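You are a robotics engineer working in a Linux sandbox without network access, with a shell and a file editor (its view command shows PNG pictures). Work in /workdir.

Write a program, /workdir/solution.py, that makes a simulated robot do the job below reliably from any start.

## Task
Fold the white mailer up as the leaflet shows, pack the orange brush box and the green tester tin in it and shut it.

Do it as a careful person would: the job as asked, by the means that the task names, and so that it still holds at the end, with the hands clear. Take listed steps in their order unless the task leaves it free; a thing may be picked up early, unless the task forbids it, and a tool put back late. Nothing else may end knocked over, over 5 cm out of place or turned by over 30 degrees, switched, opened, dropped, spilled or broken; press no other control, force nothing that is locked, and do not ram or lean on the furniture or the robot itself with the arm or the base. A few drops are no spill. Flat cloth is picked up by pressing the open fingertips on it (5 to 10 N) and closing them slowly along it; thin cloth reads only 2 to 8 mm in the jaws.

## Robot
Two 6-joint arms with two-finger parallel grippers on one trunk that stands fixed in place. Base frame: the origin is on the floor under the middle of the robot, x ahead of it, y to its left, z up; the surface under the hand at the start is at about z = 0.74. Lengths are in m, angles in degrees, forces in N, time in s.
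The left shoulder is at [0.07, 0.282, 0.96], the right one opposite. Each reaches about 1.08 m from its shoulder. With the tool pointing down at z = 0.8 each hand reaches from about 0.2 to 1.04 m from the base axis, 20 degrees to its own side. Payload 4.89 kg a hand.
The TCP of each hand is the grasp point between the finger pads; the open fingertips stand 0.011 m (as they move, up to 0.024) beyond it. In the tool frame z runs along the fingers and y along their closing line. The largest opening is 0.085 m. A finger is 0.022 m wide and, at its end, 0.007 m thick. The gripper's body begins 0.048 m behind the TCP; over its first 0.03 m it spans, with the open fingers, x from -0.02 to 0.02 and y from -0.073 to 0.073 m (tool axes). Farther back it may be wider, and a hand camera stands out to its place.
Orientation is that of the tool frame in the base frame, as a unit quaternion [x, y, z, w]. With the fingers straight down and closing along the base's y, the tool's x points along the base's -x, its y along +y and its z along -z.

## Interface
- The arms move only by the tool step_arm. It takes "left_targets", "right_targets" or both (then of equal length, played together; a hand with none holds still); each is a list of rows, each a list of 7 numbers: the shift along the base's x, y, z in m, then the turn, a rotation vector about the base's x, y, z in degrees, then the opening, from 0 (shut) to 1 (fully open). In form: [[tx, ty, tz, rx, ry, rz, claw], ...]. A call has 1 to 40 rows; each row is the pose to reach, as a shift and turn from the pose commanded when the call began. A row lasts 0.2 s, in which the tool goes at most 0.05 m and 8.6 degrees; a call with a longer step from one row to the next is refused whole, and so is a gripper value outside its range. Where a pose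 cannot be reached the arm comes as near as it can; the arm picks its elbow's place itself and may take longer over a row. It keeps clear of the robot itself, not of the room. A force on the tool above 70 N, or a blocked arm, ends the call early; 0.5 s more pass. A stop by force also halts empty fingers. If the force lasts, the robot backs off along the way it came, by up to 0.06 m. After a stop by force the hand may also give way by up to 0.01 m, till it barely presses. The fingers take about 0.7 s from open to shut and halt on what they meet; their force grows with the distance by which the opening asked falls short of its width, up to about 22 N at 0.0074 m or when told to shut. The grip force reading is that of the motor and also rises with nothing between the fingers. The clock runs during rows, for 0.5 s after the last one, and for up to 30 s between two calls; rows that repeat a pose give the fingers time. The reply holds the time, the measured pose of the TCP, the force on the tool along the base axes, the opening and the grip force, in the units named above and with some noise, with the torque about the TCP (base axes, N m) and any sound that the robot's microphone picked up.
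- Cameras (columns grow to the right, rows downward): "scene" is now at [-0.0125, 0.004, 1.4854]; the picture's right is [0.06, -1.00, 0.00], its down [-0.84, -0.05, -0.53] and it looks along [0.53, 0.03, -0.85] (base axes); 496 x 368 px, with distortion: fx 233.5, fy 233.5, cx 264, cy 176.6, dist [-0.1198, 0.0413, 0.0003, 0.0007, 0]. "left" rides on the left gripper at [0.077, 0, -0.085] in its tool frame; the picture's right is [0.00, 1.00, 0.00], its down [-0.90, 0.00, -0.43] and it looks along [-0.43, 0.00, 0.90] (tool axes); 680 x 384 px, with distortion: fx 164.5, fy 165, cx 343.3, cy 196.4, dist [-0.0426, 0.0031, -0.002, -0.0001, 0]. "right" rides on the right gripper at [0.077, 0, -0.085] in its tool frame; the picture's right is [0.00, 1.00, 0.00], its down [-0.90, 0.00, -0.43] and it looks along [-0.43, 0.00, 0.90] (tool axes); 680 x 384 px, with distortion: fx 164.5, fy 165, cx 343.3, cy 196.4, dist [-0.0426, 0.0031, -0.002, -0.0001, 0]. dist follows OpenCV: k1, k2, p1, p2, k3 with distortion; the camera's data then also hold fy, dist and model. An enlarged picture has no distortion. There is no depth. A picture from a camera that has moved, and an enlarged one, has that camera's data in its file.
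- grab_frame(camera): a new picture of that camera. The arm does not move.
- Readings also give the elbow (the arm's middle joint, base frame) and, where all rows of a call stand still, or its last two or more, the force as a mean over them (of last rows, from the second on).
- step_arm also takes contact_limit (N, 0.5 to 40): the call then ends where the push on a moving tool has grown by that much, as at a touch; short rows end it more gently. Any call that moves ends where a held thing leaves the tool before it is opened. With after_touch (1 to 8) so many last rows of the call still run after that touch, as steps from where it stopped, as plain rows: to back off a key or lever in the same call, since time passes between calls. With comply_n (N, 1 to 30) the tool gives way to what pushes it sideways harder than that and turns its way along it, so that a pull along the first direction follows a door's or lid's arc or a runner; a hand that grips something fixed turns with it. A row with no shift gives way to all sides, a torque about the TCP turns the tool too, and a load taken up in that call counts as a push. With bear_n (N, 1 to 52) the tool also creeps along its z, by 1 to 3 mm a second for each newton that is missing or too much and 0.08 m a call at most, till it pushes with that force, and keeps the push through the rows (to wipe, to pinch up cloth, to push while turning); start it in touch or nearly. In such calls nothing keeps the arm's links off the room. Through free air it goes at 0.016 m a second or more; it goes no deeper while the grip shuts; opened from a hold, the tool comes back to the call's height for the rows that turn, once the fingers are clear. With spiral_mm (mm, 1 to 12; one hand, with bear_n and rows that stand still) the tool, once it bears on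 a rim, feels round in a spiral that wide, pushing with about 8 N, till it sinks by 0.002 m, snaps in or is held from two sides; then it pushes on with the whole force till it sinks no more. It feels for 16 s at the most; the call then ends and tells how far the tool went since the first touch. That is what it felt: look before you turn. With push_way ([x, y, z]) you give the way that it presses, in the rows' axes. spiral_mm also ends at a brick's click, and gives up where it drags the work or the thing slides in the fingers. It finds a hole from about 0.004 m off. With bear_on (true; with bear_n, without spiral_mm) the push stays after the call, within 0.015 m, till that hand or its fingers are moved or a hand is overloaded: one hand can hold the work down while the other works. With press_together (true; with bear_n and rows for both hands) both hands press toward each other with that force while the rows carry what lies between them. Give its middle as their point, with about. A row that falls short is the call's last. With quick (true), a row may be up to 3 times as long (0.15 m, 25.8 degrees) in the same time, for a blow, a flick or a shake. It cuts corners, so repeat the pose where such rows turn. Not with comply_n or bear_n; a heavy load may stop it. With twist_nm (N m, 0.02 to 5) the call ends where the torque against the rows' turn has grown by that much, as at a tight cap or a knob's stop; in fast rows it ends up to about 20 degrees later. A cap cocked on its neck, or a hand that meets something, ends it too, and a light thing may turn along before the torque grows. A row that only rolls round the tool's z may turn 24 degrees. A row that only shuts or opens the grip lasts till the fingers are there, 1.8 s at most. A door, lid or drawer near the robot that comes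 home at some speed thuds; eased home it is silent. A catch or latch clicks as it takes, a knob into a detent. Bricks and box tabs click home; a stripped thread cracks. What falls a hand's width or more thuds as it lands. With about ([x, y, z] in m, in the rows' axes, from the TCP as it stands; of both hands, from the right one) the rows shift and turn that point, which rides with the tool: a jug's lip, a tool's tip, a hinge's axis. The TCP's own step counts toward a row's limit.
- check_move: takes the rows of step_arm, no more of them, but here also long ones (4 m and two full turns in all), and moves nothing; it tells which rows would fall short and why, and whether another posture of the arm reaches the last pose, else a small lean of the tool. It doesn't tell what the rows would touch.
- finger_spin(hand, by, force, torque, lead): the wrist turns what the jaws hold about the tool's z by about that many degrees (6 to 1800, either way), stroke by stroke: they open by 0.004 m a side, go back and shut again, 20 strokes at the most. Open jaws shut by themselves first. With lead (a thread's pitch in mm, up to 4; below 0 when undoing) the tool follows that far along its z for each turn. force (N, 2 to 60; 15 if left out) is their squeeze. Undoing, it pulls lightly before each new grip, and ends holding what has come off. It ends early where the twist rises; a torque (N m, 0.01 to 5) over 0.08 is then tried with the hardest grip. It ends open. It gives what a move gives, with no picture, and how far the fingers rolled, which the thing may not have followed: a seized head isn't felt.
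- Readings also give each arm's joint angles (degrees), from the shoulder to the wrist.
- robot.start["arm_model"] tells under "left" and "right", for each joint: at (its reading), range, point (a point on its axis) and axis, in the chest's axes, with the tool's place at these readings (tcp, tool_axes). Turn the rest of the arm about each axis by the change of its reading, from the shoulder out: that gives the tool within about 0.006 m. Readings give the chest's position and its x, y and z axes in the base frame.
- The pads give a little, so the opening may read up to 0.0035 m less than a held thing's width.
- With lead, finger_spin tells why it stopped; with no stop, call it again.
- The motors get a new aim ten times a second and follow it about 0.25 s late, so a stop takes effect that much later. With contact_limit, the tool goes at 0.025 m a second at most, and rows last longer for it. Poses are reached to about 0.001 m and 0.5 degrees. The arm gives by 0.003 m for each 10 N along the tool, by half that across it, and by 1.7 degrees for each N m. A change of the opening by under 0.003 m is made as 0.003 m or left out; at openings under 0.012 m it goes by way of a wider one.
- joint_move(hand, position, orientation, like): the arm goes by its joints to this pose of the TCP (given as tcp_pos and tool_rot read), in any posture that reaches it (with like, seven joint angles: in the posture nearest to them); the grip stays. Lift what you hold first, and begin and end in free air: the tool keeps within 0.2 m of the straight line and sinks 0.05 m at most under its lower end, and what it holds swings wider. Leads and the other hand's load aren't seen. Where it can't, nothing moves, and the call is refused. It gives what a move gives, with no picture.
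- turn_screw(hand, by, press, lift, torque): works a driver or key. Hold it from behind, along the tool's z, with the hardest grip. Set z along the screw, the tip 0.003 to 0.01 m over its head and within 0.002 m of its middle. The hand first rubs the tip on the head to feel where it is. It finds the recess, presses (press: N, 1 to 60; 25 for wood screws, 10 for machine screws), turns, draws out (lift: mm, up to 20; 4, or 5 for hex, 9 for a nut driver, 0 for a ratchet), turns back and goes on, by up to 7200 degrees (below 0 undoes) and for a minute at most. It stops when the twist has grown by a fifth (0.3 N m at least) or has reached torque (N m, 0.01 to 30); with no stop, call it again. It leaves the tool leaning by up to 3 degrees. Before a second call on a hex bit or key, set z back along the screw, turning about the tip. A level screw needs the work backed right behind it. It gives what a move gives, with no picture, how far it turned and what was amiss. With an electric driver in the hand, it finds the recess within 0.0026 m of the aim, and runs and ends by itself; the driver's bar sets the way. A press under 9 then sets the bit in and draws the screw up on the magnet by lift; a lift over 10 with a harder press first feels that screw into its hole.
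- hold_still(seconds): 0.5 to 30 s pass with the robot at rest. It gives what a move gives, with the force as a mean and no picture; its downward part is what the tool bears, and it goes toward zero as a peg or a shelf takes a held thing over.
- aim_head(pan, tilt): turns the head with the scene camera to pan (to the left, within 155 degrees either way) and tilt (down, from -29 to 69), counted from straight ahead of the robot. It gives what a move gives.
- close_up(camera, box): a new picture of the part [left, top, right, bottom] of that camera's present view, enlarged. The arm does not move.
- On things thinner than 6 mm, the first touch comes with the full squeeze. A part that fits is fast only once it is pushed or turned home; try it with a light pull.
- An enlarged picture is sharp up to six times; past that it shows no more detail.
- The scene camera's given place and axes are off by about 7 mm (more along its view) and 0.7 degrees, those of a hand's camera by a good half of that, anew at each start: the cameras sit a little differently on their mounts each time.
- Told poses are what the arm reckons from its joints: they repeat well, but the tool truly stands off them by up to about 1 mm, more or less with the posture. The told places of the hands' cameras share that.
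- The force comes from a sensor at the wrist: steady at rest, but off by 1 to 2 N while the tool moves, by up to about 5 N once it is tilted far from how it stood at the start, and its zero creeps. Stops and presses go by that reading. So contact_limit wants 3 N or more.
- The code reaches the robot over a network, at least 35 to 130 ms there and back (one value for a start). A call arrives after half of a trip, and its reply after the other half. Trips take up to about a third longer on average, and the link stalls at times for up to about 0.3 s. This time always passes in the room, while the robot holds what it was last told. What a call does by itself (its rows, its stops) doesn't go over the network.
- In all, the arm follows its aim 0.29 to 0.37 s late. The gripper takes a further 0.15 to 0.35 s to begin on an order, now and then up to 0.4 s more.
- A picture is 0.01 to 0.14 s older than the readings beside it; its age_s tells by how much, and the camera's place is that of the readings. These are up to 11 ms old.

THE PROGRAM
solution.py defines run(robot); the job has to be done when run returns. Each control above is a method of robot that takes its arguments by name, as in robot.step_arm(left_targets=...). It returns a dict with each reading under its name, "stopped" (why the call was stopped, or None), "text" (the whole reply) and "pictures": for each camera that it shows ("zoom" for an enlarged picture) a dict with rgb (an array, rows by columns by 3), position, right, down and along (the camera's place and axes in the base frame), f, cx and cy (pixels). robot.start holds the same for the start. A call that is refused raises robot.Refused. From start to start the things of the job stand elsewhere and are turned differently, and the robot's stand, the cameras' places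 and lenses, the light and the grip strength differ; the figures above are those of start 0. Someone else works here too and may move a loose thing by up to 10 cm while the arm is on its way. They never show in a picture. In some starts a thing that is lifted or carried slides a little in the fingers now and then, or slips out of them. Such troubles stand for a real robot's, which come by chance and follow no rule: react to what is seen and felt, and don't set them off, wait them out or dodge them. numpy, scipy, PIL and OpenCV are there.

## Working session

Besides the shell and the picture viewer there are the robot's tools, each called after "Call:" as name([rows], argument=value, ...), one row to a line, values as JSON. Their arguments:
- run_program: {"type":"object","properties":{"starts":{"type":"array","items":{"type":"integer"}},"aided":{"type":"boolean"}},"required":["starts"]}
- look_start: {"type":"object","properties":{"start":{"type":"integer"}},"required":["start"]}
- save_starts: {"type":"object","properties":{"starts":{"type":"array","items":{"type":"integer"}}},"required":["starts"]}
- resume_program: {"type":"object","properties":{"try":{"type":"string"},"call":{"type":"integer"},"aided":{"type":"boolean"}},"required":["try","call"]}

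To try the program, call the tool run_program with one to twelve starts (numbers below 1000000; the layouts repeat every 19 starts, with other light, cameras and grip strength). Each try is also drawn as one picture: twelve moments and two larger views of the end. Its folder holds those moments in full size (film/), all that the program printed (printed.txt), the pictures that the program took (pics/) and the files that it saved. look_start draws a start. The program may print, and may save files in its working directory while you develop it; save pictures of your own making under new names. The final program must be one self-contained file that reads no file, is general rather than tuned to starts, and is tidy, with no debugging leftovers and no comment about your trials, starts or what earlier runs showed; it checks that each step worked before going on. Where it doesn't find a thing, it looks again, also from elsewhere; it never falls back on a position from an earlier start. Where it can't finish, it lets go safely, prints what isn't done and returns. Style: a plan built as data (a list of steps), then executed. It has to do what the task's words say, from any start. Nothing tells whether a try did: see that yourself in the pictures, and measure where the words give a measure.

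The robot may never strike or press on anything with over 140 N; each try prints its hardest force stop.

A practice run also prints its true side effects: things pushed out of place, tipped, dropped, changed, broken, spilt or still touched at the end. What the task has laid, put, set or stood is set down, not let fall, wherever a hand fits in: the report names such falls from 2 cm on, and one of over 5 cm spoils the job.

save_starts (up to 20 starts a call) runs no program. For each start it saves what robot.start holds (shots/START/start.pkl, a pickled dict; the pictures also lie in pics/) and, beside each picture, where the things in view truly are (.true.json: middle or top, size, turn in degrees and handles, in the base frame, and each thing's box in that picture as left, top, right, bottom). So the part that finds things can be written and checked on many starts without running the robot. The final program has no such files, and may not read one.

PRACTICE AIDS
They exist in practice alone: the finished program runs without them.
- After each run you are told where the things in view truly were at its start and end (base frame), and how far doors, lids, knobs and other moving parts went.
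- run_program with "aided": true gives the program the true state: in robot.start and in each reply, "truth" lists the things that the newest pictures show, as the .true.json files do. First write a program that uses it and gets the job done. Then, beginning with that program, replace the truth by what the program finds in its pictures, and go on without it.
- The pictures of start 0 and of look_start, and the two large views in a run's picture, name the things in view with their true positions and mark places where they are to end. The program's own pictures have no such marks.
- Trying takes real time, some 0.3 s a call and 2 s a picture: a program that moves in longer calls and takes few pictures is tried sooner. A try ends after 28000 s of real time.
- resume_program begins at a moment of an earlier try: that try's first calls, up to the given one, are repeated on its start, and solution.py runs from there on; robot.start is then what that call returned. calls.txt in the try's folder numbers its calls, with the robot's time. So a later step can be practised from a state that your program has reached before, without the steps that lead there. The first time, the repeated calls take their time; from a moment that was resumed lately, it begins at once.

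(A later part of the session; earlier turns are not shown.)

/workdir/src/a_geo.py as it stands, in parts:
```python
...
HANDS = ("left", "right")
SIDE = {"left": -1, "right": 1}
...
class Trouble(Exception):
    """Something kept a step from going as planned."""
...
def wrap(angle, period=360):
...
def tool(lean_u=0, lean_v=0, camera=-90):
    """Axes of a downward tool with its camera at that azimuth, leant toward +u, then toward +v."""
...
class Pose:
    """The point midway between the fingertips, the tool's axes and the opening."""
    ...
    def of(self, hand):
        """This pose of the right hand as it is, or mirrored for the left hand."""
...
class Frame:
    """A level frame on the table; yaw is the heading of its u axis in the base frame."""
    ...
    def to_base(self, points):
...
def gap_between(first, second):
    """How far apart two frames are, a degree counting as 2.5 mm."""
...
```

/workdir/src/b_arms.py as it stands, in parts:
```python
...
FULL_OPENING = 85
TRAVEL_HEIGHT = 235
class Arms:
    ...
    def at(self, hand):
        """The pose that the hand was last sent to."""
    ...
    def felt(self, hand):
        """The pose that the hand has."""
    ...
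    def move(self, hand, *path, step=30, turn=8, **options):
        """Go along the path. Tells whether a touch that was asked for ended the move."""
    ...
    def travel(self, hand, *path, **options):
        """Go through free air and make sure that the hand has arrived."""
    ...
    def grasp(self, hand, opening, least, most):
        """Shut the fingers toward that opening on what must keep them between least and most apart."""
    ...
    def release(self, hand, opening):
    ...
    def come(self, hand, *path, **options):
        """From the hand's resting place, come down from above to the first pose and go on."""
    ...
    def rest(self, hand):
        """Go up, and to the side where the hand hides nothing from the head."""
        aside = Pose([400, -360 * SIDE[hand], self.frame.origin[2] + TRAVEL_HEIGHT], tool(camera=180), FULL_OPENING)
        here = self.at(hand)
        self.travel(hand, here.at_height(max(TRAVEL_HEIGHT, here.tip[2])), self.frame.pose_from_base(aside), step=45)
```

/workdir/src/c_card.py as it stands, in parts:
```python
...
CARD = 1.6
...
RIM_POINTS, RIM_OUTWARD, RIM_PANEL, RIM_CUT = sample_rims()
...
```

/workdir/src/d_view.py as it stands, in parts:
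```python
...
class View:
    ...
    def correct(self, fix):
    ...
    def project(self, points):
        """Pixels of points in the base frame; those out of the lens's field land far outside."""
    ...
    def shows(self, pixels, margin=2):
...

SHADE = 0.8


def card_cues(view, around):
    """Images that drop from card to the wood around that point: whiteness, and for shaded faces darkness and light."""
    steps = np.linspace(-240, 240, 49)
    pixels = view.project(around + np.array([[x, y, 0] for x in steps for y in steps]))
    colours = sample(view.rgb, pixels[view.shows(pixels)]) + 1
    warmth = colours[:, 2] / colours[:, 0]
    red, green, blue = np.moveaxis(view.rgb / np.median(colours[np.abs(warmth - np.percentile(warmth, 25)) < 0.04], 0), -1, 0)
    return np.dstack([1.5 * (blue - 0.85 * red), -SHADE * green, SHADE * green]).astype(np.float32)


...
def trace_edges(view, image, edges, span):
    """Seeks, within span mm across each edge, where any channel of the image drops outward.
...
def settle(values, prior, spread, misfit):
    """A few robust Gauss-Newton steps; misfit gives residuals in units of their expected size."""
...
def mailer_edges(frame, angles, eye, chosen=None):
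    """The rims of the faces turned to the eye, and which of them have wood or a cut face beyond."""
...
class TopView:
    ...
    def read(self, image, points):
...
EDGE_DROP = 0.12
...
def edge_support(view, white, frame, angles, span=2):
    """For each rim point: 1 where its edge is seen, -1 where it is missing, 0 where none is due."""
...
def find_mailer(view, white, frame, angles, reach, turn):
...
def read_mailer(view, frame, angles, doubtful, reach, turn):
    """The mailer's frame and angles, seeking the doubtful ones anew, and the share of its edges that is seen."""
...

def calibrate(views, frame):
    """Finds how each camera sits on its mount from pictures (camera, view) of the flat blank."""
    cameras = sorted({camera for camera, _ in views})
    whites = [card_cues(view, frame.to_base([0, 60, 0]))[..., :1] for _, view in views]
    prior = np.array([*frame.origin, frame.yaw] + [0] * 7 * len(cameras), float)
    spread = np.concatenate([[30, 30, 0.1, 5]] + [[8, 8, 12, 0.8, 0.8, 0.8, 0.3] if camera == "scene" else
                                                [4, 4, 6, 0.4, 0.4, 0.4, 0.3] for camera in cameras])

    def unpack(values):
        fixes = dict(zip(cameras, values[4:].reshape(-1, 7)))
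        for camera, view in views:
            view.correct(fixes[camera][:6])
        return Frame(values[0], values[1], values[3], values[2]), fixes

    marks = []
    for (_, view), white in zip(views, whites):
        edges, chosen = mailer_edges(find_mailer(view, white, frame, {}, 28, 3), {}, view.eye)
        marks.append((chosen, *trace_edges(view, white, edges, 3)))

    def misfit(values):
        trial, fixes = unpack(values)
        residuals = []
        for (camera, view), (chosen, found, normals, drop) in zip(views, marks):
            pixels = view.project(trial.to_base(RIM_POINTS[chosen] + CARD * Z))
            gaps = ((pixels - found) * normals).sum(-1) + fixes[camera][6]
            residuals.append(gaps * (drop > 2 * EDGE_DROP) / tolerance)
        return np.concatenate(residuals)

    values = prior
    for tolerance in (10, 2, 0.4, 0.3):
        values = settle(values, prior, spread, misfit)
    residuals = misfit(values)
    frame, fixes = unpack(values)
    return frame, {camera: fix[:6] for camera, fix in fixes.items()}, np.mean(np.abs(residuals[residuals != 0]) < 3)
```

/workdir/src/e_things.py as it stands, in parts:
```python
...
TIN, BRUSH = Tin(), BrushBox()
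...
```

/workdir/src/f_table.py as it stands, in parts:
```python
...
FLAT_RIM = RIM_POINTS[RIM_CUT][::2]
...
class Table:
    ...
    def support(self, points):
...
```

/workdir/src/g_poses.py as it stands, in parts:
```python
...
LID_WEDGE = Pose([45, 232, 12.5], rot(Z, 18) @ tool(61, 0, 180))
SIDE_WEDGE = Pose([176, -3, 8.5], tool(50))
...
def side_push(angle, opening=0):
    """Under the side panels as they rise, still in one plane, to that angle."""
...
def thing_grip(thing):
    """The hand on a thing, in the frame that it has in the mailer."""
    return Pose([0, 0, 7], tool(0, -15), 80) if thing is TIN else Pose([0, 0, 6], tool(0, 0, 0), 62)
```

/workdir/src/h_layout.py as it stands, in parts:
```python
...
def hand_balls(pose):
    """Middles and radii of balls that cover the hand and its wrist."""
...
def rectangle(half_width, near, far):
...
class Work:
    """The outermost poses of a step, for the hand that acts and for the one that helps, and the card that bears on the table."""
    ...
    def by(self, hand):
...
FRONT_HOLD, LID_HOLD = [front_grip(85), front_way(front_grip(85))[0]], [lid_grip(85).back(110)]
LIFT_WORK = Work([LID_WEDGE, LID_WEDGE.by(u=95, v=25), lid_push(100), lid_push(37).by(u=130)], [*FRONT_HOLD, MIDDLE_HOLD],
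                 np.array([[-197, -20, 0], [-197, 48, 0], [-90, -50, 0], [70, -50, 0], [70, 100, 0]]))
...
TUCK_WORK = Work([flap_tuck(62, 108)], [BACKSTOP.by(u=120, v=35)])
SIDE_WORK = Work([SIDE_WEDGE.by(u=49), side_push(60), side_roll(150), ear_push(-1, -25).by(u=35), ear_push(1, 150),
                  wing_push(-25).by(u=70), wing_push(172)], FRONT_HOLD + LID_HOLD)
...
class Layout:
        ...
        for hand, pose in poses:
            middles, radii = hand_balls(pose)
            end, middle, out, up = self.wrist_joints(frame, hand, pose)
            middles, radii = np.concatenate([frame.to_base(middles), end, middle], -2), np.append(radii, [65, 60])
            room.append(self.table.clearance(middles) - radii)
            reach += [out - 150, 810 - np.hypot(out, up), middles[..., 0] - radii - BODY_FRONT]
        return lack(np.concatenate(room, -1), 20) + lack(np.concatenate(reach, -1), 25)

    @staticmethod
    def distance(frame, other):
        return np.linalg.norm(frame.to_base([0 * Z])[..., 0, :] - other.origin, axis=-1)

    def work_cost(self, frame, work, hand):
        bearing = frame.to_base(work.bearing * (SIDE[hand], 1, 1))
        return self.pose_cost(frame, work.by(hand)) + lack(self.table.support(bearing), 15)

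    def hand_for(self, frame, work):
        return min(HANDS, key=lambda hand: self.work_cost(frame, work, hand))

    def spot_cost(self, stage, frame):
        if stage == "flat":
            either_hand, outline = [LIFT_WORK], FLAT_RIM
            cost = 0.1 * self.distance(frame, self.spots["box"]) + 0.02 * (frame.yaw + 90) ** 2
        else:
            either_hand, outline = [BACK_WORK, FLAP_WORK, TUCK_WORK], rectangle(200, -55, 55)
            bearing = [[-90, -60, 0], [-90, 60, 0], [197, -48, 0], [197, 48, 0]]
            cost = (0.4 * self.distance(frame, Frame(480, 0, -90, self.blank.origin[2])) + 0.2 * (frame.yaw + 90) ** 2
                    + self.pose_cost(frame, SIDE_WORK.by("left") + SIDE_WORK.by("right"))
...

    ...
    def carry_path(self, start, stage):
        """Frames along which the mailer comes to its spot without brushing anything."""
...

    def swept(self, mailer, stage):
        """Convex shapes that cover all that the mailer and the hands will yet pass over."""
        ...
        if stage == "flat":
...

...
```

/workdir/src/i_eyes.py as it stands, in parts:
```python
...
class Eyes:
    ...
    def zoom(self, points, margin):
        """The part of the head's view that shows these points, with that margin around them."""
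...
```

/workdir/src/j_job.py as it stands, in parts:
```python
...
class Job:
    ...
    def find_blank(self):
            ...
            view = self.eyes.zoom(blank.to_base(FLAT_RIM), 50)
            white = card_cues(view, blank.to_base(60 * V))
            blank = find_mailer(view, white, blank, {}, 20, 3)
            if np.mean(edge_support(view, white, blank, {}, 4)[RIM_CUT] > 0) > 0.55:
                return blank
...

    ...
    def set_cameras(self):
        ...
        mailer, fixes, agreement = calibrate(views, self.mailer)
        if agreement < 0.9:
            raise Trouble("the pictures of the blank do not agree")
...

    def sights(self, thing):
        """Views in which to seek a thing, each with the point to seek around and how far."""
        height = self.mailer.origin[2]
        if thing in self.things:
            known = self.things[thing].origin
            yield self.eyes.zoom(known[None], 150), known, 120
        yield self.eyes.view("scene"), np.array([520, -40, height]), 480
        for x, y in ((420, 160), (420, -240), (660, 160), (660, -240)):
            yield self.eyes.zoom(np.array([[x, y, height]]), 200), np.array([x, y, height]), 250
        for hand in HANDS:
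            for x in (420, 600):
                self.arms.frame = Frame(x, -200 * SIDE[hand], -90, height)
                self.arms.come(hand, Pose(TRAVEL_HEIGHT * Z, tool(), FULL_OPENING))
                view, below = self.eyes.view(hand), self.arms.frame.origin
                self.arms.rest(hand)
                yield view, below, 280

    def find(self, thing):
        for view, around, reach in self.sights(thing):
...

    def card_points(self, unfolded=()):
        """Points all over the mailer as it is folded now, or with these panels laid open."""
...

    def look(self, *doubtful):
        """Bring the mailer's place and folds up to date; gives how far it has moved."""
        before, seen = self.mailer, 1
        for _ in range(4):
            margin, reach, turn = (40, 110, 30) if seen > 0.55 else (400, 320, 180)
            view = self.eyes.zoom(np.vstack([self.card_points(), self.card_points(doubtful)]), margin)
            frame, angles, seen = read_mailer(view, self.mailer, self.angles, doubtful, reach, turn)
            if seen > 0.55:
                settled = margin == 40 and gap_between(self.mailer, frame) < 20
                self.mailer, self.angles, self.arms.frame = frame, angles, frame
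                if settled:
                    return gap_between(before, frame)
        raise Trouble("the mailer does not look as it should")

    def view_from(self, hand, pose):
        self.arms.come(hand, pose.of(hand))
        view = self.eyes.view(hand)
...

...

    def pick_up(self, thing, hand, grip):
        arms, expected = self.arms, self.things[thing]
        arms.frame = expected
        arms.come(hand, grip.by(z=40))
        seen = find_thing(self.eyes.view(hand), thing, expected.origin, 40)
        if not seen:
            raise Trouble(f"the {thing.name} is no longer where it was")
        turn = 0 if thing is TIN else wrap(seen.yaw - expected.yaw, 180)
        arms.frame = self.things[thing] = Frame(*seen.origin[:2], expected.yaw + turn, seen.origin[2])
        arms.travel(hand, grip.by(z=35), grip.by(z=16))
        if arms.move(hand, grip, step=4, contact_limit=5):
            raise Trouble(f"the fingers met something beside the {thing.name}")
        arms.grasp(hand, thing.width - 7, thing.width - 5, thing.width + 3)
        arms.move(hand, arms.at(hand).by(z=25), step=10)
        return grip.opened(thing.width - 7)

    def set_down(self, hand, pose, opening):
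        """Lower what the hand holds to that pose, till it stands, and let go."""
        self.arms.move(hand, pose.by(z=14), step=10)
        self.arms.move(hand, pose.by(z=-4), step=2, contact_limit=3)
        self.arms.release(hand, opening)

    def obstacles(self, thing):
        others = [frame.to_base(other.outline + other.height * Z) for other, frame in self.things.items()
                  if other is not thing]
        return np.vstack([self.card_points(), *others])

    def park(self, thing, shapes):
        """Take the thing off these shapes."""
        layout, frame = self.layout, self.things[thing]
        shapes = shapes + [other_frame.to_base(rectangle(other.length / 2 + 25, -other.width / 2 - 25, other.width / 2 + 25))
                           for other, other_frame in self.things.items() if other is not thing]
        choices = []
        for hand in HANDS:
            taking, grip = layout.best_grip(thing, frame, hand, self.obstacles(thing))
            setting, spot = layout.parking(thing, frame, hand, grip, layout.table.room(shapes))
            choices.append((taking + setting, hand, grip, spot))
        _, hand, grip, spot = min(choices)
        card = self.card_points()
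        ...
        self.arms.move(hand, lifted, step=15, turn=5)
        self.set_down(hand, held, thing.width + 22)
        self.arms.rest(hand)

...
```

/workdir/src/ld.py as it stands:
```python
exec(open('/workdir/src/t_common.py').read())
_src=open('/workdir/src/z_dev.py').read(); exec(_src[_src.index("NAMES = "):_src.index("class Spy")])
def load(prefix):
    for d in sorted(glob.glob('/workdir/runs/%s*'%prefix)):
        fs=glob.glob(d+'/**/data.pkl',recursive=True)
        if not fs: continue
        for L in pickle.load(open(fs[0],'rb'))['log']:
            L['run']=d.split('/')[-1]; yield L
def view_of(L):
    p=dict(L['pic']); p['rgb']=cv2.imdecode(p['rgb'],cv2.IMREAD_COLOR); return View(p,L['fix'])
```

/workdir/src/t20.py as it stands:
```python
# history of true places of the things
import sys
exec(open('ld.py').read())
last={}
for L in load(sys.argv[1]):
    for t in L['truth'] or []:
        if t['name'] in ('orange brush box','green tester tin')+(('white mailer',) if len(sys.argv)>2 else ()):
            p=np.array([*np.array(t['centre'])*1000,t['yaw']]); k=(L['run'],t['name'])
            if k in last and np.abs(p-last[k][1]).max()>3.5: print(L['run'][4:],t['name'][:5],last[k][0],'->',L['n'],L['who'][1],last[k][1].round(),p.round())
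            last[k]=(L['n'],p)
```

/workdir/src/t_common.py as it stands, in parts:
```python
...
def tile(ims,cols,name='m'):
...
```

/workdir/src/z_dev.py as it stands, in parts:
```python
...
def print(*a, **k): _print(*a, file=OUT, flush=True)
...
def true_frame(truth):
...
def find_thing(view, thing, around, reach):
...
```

View /workdir/pics/m2.png

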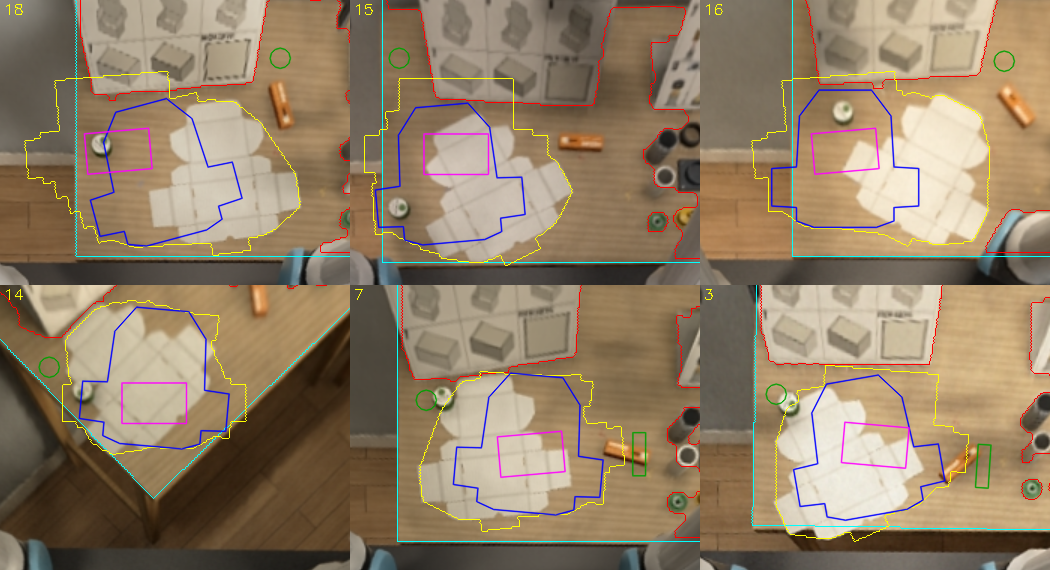

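```bash
cd /workdir/src; cat > t21.py <<'E'
exec(open('ld.py').read())
import itertools
for run,g in itertools.groupby([L for p in ('057','058') for L in load(p) if L['who'][1]=='set_cameras'],key=lambda L:L['run']):
    g=list(g)
    for i in range(0,len(g),10):
        G=g[i:i+10]; views=[(L['camera'],view_of(L)) for L in G]; F=Frame(*G[0]['mailer']); T=true_frame(G[0]['truth'])
        M,fx,ag=calibrate(views,F); print(run[4:],'prior',F.place-T.place,'err',M.place-T.place,'agree %.2f'%ag)
ims=[view_of(L).rgb.astype(np.uint8) for L in load('058_start16') if L['n'] in (257,271)]
tile(ims,2)
E
python3 t21.py
```

```text
start0 prior [ 1.27  6.07 -0.  ] err [-0.14  0.33  0.06] agree 0.94
start1 prior [ 1.36 -1.78  0.15] err [ 0.68  0.18 -0.01] agree 0.95
start2 prior [3.92 4.53 0.49] err [0.3  0.24 0.06] agree 0.92
start10 prior [-8.11  2.55 -0.74] err [-0.45  0.28 -0.14] agree 0.93
start12 prior [ 2.86  6.53 -0.11] err [ 0.75 -0.98 -0.07] agree 0.94
start14 prior [ 5.26  2.83 -0.69] err [ 0.26 -0.21 -0.22] agree 0.95
start15 prior [-10.     9.94   0.99] err [0.57 1.36 0.1 ] agree 0.93
start16 prior [ 9.55  4.99 -0.52] err [0.46 0.05 0.  ] agree 0.93
start17 prior [-4.52  0.19 -0.34] err [-0.37 -0.41  0.11] agree 0.91
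start18 prior [ 4.66 -4.65 -0.18] err [ 0.37  1.32 -0.06] agree 0.94
start3 prior [-5.47  0.14 -0.28] err [ 1.35 -0.02  0.03] agree 0.91
start4 prior [-1.77 18.69  0.22] err [-1.57  4.63 -0.08] agree 0.79
start4 prior [-1.8  18.61  0.23] err [-1.03  6.06 -0.13] agree 0.81
start5 prior [ 8.57 -6.07  0.01] err [ 0.29 -0.97  0.2 ] agree 0.93
start8 prior [-0.53 -6.78  0.68] err [ 0.11 -0.59 -0.1 ] agree 0.90
start8 prior [-0.79 -6.77  0.65] err [-0.39 -0.6  -0.15] agree 0.89
start9 prior [15.99  1.34 -0.29] err [ 1.63  0.06 -0.23] agree 0.92
```

View /workdir/pics/m.png

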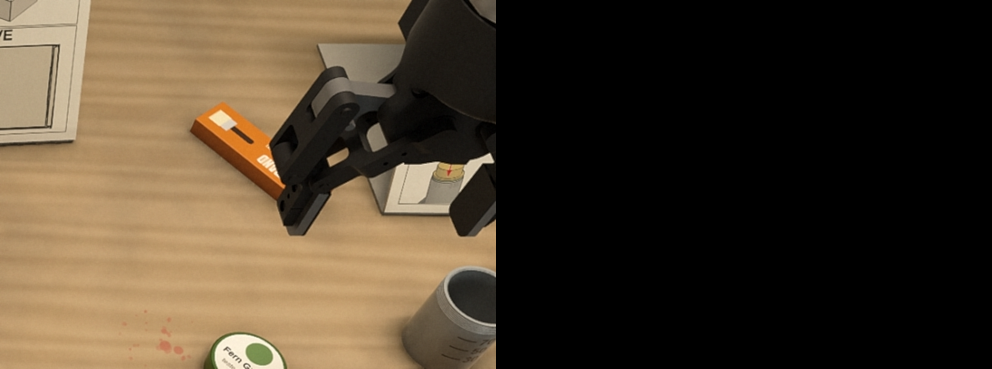

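```bash
cd /workdir/src; python3 - <<'E'
s=open('d_view.py').read()
a=s.index('def calibrate(')
s=s[:a]+'''def calibrate(views, frame):
    """Finds how each camera sits on its mount from pictures (camera, view) of the flat blank.

    Gives the blank's frame, the cameras' fixes and the least share of edges that a picture then shows.
    """
    cameras = sorted({camera for camera, _ in views})
    cues = [card_cues(view, frame.to_base(60 * V)) for _, view in views]
    values = prior = np.array([*frame.origin, frame.yaw] + [0] * 7 * len(cameras), float)
    spread = np.concatenate([[30, 30, 0.1, 5]] + [[8, 8, 12, 0.8, 0.8, 0.8, 0.3] if camera == "scene" else
                                                [4, 4, 6, 0.4, 0.4, 0.4, 0.3] for camera in cameras])

    def unpack(trial):
        fixes = dict(zip(cameras, trial[4:].reshape(-1, 7)))
        for camera, view in views:
            view.correct(fixes[camera][:6])
        return Frame(trial[0], trial[1], trial[3], trial[2]), fixes

    def misfit(trial):
        blank, fixes = unpack(trial)
        residuals = []
        for (camera, view), (chosen, found, normals, drop) in zip(views, marks):
            pixels = view.project(blank.to_base(RIM_POINTS[chosen] + CARD * Z))
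            gaps = ((pixels - found) * normals).sum(-1) + fixes[camera][6]
            residuals.append(gaps * (drop > 2 * EDGE_DROP) / tolerance)
        return np.concatenate(residuals)

    for tolerances in ((10, 2, 0.5), (0.5, 0.3)):
        frame, marks = unpack(values)[0], []
        for (_, view), cue in zip(views, cues):
            edges, chosen = mailer_edges(find_mailer(view, cue, frame, {}, 48, 3) if values is prior else frame, {}, view.eye)
            marks.append((chosen, *trace_edges(view, cue[..., 0], edges, 3)))
        for tolerance in tolerances:
            values = settle(values, prior, spread, misfit)
    frame, fixes = unpack(values)
    supports = [edge_support(view, cue, frame, {}, 1) for (_, view), cue in zip(views, cues)]
    return (frame, {camera: fix[:6] for camera, fix in fixes.items()},
            min(np.mean(support[support != 0] > 0) for support in supports))
'''
open('d_view.py','w').write(s)
s=open('t21.py').read(); open('t21.py','w').write(s[:s.index('ims=')])
E
python3 t21.py
```

```text
start0 prior [ 1.27  6.07 -0.  ] err [ 0.35 -0.24  0.05] agree 0.82
start1 prior [ 1.36 -1.78  0.15] err [ 0.53  0.45 -0.03] agree 0.90
start2 prior [3.92 4.53 0.49] err [0.32 0.33 0.06] agree 0.83
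start10 prior [-8.11  2.55 -0.74] err [-0.04  0.43 -0.11] agree 0.89
start12 prior [ 2.86  6.53 -0.11] err [ 0.63 -0.79 -0.07] agree 0.85
start14 prior [ 5.26  2.83 -0.69] err [-0.   -0.23 -0.24] agree 0.84
start15 prior [-10.     9.94   0.99] err [1.4  0.63 0.27] agree 0.88
start16 prior [ 9.55  4.99 -0.52] err [0.7  0.06 0.05] agree 0.76
start17 prior [-4.52  0.19 -0.34] err [-0.04 -0.25  0.05] agree 0.86
start18 prior [ 4.66 -4.65 -0.18] err [ 0.19  1.02 -0.06] agree 0.87
start3 prior [-5.47  0.14 -0.28] err [ 1.46 -0.45  0.05] agree 0.78
start4 prior [-1.77 18.69  0.22] err [ 0.47 -0.32  0.03] agree 0.76
start4 prior [-1.8  18.61  0.23] err [ 0.92 -0.03  0.02] agree 0.77
start5 prior [ 8.57 -6.07  0.01] err [ 0.4  -0.34  0.22] agree 0.88
start8 prior [-0.53 -6.78  0.68] err [ 0.37 -0.31 -0.14] agree 0.87
start8 prior [-0.79 -6.77  0.65] err [-0.14 -0.35 -0.2 ] agree 0.86
start9 prior [15.99  1.34 -0.29] err [ 0.39 -0.02 -0.07] agree 0.81
```

```bash
cd /workdir/src; python3 t20.py 058 m | grep white | sed 's/\. */ /g; s/\[ */[/g; s/ 741//g' | awk '{print}' | cut -c1-90 | grep -v 'start1[2478]'; grep -v 'held thing\|find' ../runs/058_start3/log.txt | sed -n '1,/^7 #/p' | cut -c1-150 | tail -32
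```

```text
start10 white 78 -> 86 look [460 -77 -58 ] [441 0 -85 ]
start10 white 115 -> 123 look [439 -2 -86 ] [480 0 -95 ]
start15 white 90 -> 98 look [337 35 -63 ] [344 120 -90 ]
start15 white 127 -> 135 look [345 120 -90 ] [480 120 -85 ]
start16 white 78 -> 86 look [365 -134 -118 ] [368 57 -90 ]
start16 white 115 -> 123 look [367 56 -90 ] [464 10 -85 ]
start3 white 63 -> 82 look [350 46 -64 ] [358 49 -62 ]
start3 white 108 -> 116 look [359 49 -62 ] [368 -6 -80 ]
start3 white 145 -> 153 look [368 -8 -80 ] [439 -31 -90 ]
start3 white 397 -> 400 put_in [434 -31 -90 ] [417 70 -69 ]
start3 white 400 -> 408 look [417 70 -69 ] [412 86 -69 ]
start4 white 112 -> 120 look [470 -38 -109 ] [472 -1 -85 ]
start5 white 90 -> 98 look [414 83 -128 ] [384 -24 -80 ]
start5 white 127 -> 135 look [386 -24 -81 ] [440 -8 -95 ]
start8 white 112 -> 120 look [488 40 -62 ] [480 0 -90 ]
start9 white 78 -> 86 look [524 -75 7 ] [449 33 -85 ]
start9 white 115 -> 123 look [447 32 -85 ] [480 1 -90 ]
  set down [0.5 0.2 5.8] [ 0.1 -0.1  1.8]
  set down [0.  0.  4.3] [0.  0.1 1.5]
  !77 STOP stopped in row 4 (left hand): the force on the tool passed its limit a ['raise_front', 'spy_follow', 'follow', 'move']
raise the front wall: the right hand was stopped: stopped in row 4 (left hand): the force on the tool passed its limit at 70 N (the readings are from 
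  look82 [ 1.  -1.  -0.1] moved 9  | front 13/None
  look102 [ 1.3 -0.9  0.1] moved 1  | front 87/None
1 #102 201s raise the front wall ok F7@94 front 13
  !106 left hand out of reach, approached as far as the arm can: row 15 (row 15: the arm would me
  look140 [ 1.1 -0.1  0.1] moved 2  | back 52/None
2 #140 299s lift the lid ok F4@125 Lfe -9 front 87 Rfe -9
  look170 [ 0.3  0.6 -0. ] moved 0  | back 84/None
3 #170 378s stand the back wall up ok F4@160 back 49
  look193 [ 0.8  0.2 -0.1] moved 0  | Lfe 90/None Lbe 85/None
4 #193 443s fold in the left ears ok F3@189 back 82
  look216 [0.1 0.5 0.3] moved 1  | Rfe 88/87.3 Rbe 86/85.4
5 #216 510s fold in the right ears ok F4@206 Lbe 84 back 75 Lfe 88 Rbe 85 Rfe 87
  !237 heard: click, click
  look244 [0.7 0.5 0. ] moved 2  | Louter 47/None
  look249 [0.4 0.7 0.3] moved 0 Ltop 30/88 | 
fold the left side wall over the ears: the mailer does not look as it should
fold the left side wall over the ears: the mailer does not look as it should
  look287 [0.  0.6 0.6] moved 2  | Louter 43/None
fold the left side wall over the ears: the mailer does not look as it should
  look299 [0.1 0.6 0.6] moved 0  | Louter 91/None
6 #299 705s fold the left side wall  ok F11@234 Ltop 89 back 89
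fold the right side wall over the ears: the mailer does not look as it should
fold the right side wall over the ears: the mailer does not look as it should
fold the right side wall over the ears: the mailer does not look as it should
fold the right side wall over the ears: the mailer does not look as it should
  !344 heard: click, click
  look351 [ 0.3 -1.2  0.5] moved 2  | Router 91/89.5
7 #351 832s fold the right side wall ok F10@341 Lbe 90 Linner 91 Louter 90 Rinner 91 Rbe 90 Router 90 Rtop 89
```

```bash
cd /workdir; sed -n '62,82p' runs/058_start3/calls.txt | tr '\n' ';'; echo; sed -n '82,102p' runs/058_start3/calls.txt | tr '\n' ';'; head -5 runs/058_start3/log.txt | cut -c1-200; grep -h '^1 #' runs/05[78]*/log.txt | cut -c1-70 | awk '{print $9}' | tr '\n' ' '
```

```text
62 103.6 s step_arm;63 103.6 s close_up;64 105.5 s step_arm;65 107.8 s step_arm;66 112.7 s step_arm;67 113.8 s step_arm;68 115.8 s step_arm;69 117.9 s step_arm;70 120.2 s step_arm;71 123.5 s step_arm;72 124.4 s step_arm;73 125.5 s step_arm;74 126.6 s step_arm;75 128.9 s step_arm;76 132.6 s step_arm;77 133.9 s step_arm;78 136.4 s step_arm;79 141.2 s step_arm;80 143.7 s step_arm;81 146.8 s step_arm;82 146.8 s close_up;
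82 146.8 s close_up;83 150.1 s close_up;84 150.8 s close_up;85 150.9 s close_up;86 156.4 s step_arm;87 156.5 s close_up;88 158.3 s step_arm;89 160.6 s step_arm;90 165.3 s step_arm;91 166.4 s step_arm;92 168.7 s step_arm;93 172.2 s step_arm;94 177.1 s step_arm;95 187.7 s hold_still;96 189.8 s step_arm;97 191.1 s step_arm;98 194.3 s step_arm;99 195.4 s step_arm;100 196.5 s step_arm;101 201.4 s step_arm;102 201.4 s close_up;  find6 orang find [-6.6 -2.5  0.  -0.9]
  blank [351.5  45.3 -64. ] z 740.5 A [368.  -8. -80.] C [440. -32. -90.]
0 #34 50s find the mailer and the  ok F1@30 
  set down [0.5 0.2 5.8] [ 0.1 -0.1  1.8]
  set down [0.  0.  4.3] [0.  0.1 1.5]
F7@77 F7@65 F8@77 F7@65 F8@77 F7@65 F8@77 F8@65 F7@67 F8@92 F7@94 F9@129 F8@77 F8@98 F9@65 
```

```bash
cd /workdir/src; python3 - <<'E'
def sub(f,*pairs):
    s=open(f).read()
    for a,b in pairs:
        assert s.count(a)==1,(f,a,s.count(a)); s=s.replace(a,b)
    open(f,'w').write(s)
def between(f,a,b,new):
    s=open(f).read(); i=s.index(a); j=s.index(b,i); open(f,'w').write(s[:i]+new+s[j:])
import re
s=open('d_view.py').read()
s=s.replace('SHADE = 0.8\n\n\n','').replace('-SHADE * green, SHADE * green','-0.8 * green, 0.8 * green'); s=re.sub(r'\bwhite\b(?=[,)])','cues',s); open('d_view.py','w').write(s)
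sub('d_view.py',('''        support = edge_support(view, cues, place, folds)
        results.append((support.sum(), place, folds, (support > 0).sum() / max((support != 0).sum(), 1)))''',
'''        support, due = edge_support(view, cues, place, folds), mailer_edges(place, folds, view.eye)[1]
        results.append((support.sum(), place, folds, np.mean(support[due] > 0)))'''))
sub('b_arms.py',('Pose([400, -360 * SIDE[hand]','Pose([420, -420 * SIDE[hand]'))
sub('g_poses.py',('Pose([0, 0, 7], tool(0, -15), 80) if thing is TIN else Pose([0, 0, 6], tool(0, 0, 0), 62)','Pose([0, 0, 6], tool(0, -15), 80) if thing is TIN else Pose([0, 0, 3.5], tool(0, 0, 0), 62)'))
between('h_layout.py','    def swept(','    @staticmethod\n    def camera_turn','''    @staticmethod
    def low_parts(frame, work, hand):
        """Points around those parts of the hands that come near the table in this work."""
        middles, radii = (np.concatenate(part) for part in zip(*(hand_balls(pose.of(hand)) for pose in work.acting)))
        low = middles[:, 2] - radii < 24
        return frame.to_base(middles[low, None] + radii[low, None, None] * rectangle(1, -1, 1)).reshape(-1, 3)

    def swept(self, mailer, stage):
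        """Convex shapes that cover all that the mailer and the hands will yet pass over."""
        flat, box = self.spots["flat"] if stage == "flat" else mailer, self.spots["box"]
        shapes = [box.to_base(rectangle(150, -85, 200)), *(self.low_parts(box, SIDE_WORK, hand) for hand in HANDS)]
        shapes += [frame.to_base(rectangle(205, -65, 65)) for frame in (flat, *self.carry_path(flat, "box"))]
        if stage == "flat":
            shapes += [frame.to_base(FLAT_RIM) for frame in (mailer, *self.carry_path(mailer, "flat"))]
            shapes += [self.low_parts(flat, LIFT_WORK, self.hand_for(flat, LIFT_WORK)), mailer.to_base(rectangle(50, -140, 0))]
        return shapes

''')
sub('h_layout.py',('SIDE_WORK = Work([SIDE_WEDGE.by(u=49), side_push(60)','SIDE_WORK = Work([SIDE_WEDGE, SIDE_WEDGE.by(u=34), SIDE_WEDGE.by(u=49, z=32), side_push(60)'),
 ('[LID_WEDGE, LID_WEDGE.by(u=95, v=25), ','[LID_WEDGE, LID_WEDGE.by(u=90, v=25), '))
J='j_job.py'
sub(J,('''            white = card_cues(view, blank.to_base(60 * V))
            blank = find_mailer(view, white, blank, {}, 20, 3)
            if np.mean(edge_support(view, white, blank, {}, 4)[RIM_CUT] > 0) > 0.55:''','''            cues = card_cues(view, blank.to_base(60 * V))
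            blank = find_mailer(view, cues, blank, {}, 20, 3)
            if np.mean(edge_support(view, cues, blank, {}, 3)[RIM_CUT] > 0) > 0.6:'''),
 ('agreement < 0.9','agreement < 0.55'))
between(J,'    def sights(','    def find(self','''    def sights(self, thing):
        """Views in which to seek a thing, each with the point to seek around and how far."""
        height = self.mailer.origin[2]
        last = self.things[thing].origin if thing in self.things else np.array([520, -40, height])
        if thing in self.things:
            yield self.eyes.zoom(last[None], 150), last, 120
        yield self.eyes.view("scene"), np.array([520, -40, height]), 480
        quarters = sorted((np.array([x, y, height]) for x in (420, 640) for y in (180, -280)),
                          key=lambda quarter: np.linalg.norm(quarter - last))
        for quarter in quarters:
            yield self.eyes.zoom(quarter[None], 200), quarter, 250
        for quarter in quarters:
            self.arms.frame = Frame(min(quarter[0], 600), quarter[1], -90, height)
            yield self.view_from("left" if quarter[1] > 0 else "right", Pose(TRAVEL_HEIGHT * Z, tool(), FULL_OPENING)), quarter, 280

''')
between(J,'    def look(self','    def view_from(','''    def look(self, *doubtful):
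        """Bring the mailer's place and folds up to date; gives how far it has moved."""
        def read(margin, reach, turn):
            view = self.eyes.zoom(np.vstack([self.card_points(), self.card_points(doubtful)]), margin)
            frame, angles, seen = read_mailer(view, self.mailer, self.angles, doubtful, reach, turn)
            found = seen > (0.6 if gap_between(self.mailer, frame) < 8 else 0.75)
            if found:
                self.mailer, self.angles, self.arms.frame = frame, angles, frame
            return found

        before, close = self.mailer, (40, 60, 15)
        if read(*close) or ((read(170, 140, 45) or read(400, 320, 180)) and read(*close)):
            return gap_between(before, self.mailer)
        raise Trouble("the mailer does not look as it should")

''')
between(J,'    def pick_up(','    def obstacles(','''    def pick_up(self, thing, hand, grip):
        """Lift the thing a little; gives the hand's pose in the frame of the thing as it then lies in the fingers."""
        arms, expected = self.arms, self.things[thing]
        arms.frame = expected
        arms.come(hand, grip.by(z=42))
        for _ in range(3):
            before = self.things[thing]
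            arms.frame = self.things[thing] = self.seen_from(hand, thing, before, 130)
            if gap_between(expected, arms.frame) > 40:
                raise Trouble(f"the {thing.name} has been moved")
            arms.travel(hand, grip.by(z=36))
            if gap_between(before, arms.frame) < 6:
                break
        arms.travel(hand, grip.by(z=19))
        if arms.move(hand, grip, step=4, contact_limit=5):
            raise Trouble(f"the fingers met something beside the {thing.name}")
        arms.grasp(hand, thing.width - 7, thing.width - 5, thing.width + 3)
        held = arms.at(hand)
        arms.move(hand, held.by(z=25), step=10)
        lifted = Frame(*arms.frame.place, arms.frame.origin[2] + 25)
        if gap_between(lifted, self.seen_from(hand, thing, lifted, 60)) > 12:
            raise Trouble(f"the {thing.name} is not held by its middle")
        return held

    def seen_from(self, hand, thing, expected, reach):
        """The thing's frame as this hand's camera shows it, turned as nearly as can be like the one expected."""
        seen = find_thing(self.eyes.view(hand), thing, expected.origin, reach)
        if not seen:
            raise Trouble(f"the {hand} hand does not see the {thing.name}")
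        turn = 0 if thing is TIN else wrap(seen.yaw - expected.yaw, 180)
        return Frame(*seen.origin[:2], expected.yaw + turn, expected.origin[2])

    def lower(self, hand, pose):
        """Lower what the hand holds toward that pose; tells whether it then stands there."""
        self.arms.move(hand, pose.by(z=-4), step=4, contact_limit=3)
        return self.arms.felt(hand).tip[2] < pose.tip[2] + 13

''')
sub(J,('''        self.set_down(hand, held, thing.width + 22)
''','''        self.arms.move(hand, held.by(z=25), step=15)
        self.lower(hand, held)
        self.arms.release(hand, thing.width + 22)
'''))
E
sed -n '/def put_in/,/def pack_tin/p' j_job.py | head -5
```

```text
    def put_in(self, thing, v, opening):
        """Lay the thing on the mailer's floor at that v."""
        arms = self.arms
        frame = self.things[thing] = self.things[thing] if thing in self.packed else self.find(thing)
        choices = [(*self.layout.best_grip(thing, frame, hand, self.obstacles(thing)), hand) for hand in HANDS]
```

```bash
cd /workdir/src; cat t10.py | cut -c1-300; grep -n -A14 'def hand_pts\|def hand_points\|def cloud\|def grip_pts' ../dev/*.py | head -40 | cut -c1-220
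```

```text
from t8 import *
for l,f in ((0,50),(0,65),(15,76),(30,85),(45,97),(55,107),(60,110),(64,110),(68,110)):
    P=flap_tuck(l,f); print(l,f,P.tip,near(P.by(v=.7),{'back':91.4,'front':90,'lid':l-1.4,'tuck':f},4))
for a in ((68,-20,49),(69,-10,58),(71,0,68),(80,0,68),(89,0,68)):
    P=lid_lower(*a); print(a,P.tip,near(P.by(v=.7),{'back':91.4,'front':90,'lid':a[0]-1.4,'tuck':104},4))
```

```bash
cd /workdir/src; cat t8.py | cut -c1-250; grep -rn -A16 'def hand' ../dev/col*.py | head -30 | cut -c1-240
```

```text
from t_common import *
old={}
exec(open('/workdir/dev/coll.py').read(),old)
def near(P,A,lim=3,skip=()): return old['near'](old['Pose'](P.tip,P.axes,P.opening),A,lim,skip)
def lp(angle,u,r,lean,k):
    along, inward = rot(U, angle).T[1:]
    gap = 10 * abs(cos(angle)) + 7.5 * sin(angle) + k * max(0, cos(angle))
    return Pose(BACK_CREASE + u * U + r * along - gap * inward - Z, tool(lean,0,180))
if __name__=='__main__':
  for u,r,lean,k in ((45,170,65,13),(54,174,58,12),(56,174,54,13)):
    print(u,r,lean)
    for a in (15,30,45,60,75,90,120,135,150): print('  ',a,near(lp(a,u,r,lean,k),{'back':a,'front':85},2.5))
9:def hand(w):
10-    y=w/2; sb=reach(w)+79; H={}
11-    for k,n in ((1,'+'),(-1,'-')):
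12-        m=np.array([1,k,1])
13-        H['tip'+n]=np.vstack([boxpts((-11,11),(y,y+7),(2,8),1),boxpts((-9,9),(y,y+7),(0,2),1)])*m
14-        H['pad'+n]=np.vstack([boxpts((-11,11),(y,y+7),(8,38)),boxpts((-7.5,7.5),(y+7,y+12.5),(7,38))])*m
15-        dr=(56+6*w/85,90+10*w/85)
16-        H['link'+n]=np.vstack([bar((y+7.5,45),(y+25,50),5.5,13.5),bar((y+7.5,45),(12.7,sb),6,18),bar((y+25,50),dr,6,11)])*m
17-    an=np.linspace(0,6.28,60)
18-    H['body']=np.vstack([boxpts((-13,13),(-18,18),(sb-28,sb-15),3),boxpts((-13,13),(-42,42),(sb-5,sb+25),3)]+[np.c_[r*np.cos(an),r*np.sin(an),0*an+s] for s in np.arange(sb+25,sb+190,4) for r in (20,38)])
19-    H['block']=boxpts((-55,-32),(-16,16),(sb+6,sb+43),3); H['cam']=np.vstack([boxpts((64,96),(-14,14),(sb+6,sb+43),3),boxpts((38,64),(-5,5),(sb+28,sb+48),3)])
20-    return {n:p*[1,1,-1] for n,p in H.items()}
21-def polyd(P,poly):
22-    poly=np.array(poly,float); a=poly; b=np.roll(poly,-1,0); e=b-a
23-    t=np.clip(((P[:,None]-a)*e).sum(-1)/np.maximum((e*e).sum(-1),1e-9),0,1); d=np.linalg.norm(P[:,None]-a-t[...,None]*e,axis=-1).min(1)
24-    c=((a[:,1]>P[:,None,1])!=(b[:,1]>P[:,None,1]))&(P[:,None,0]<e[:,0]*(P[:,None,1]-a[:,1])/np.where(e[:,1]==0,1e-9,e[:,1])+a[:,0])
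25-    return np.where(c.sum(1)%2==1,0,d)
```

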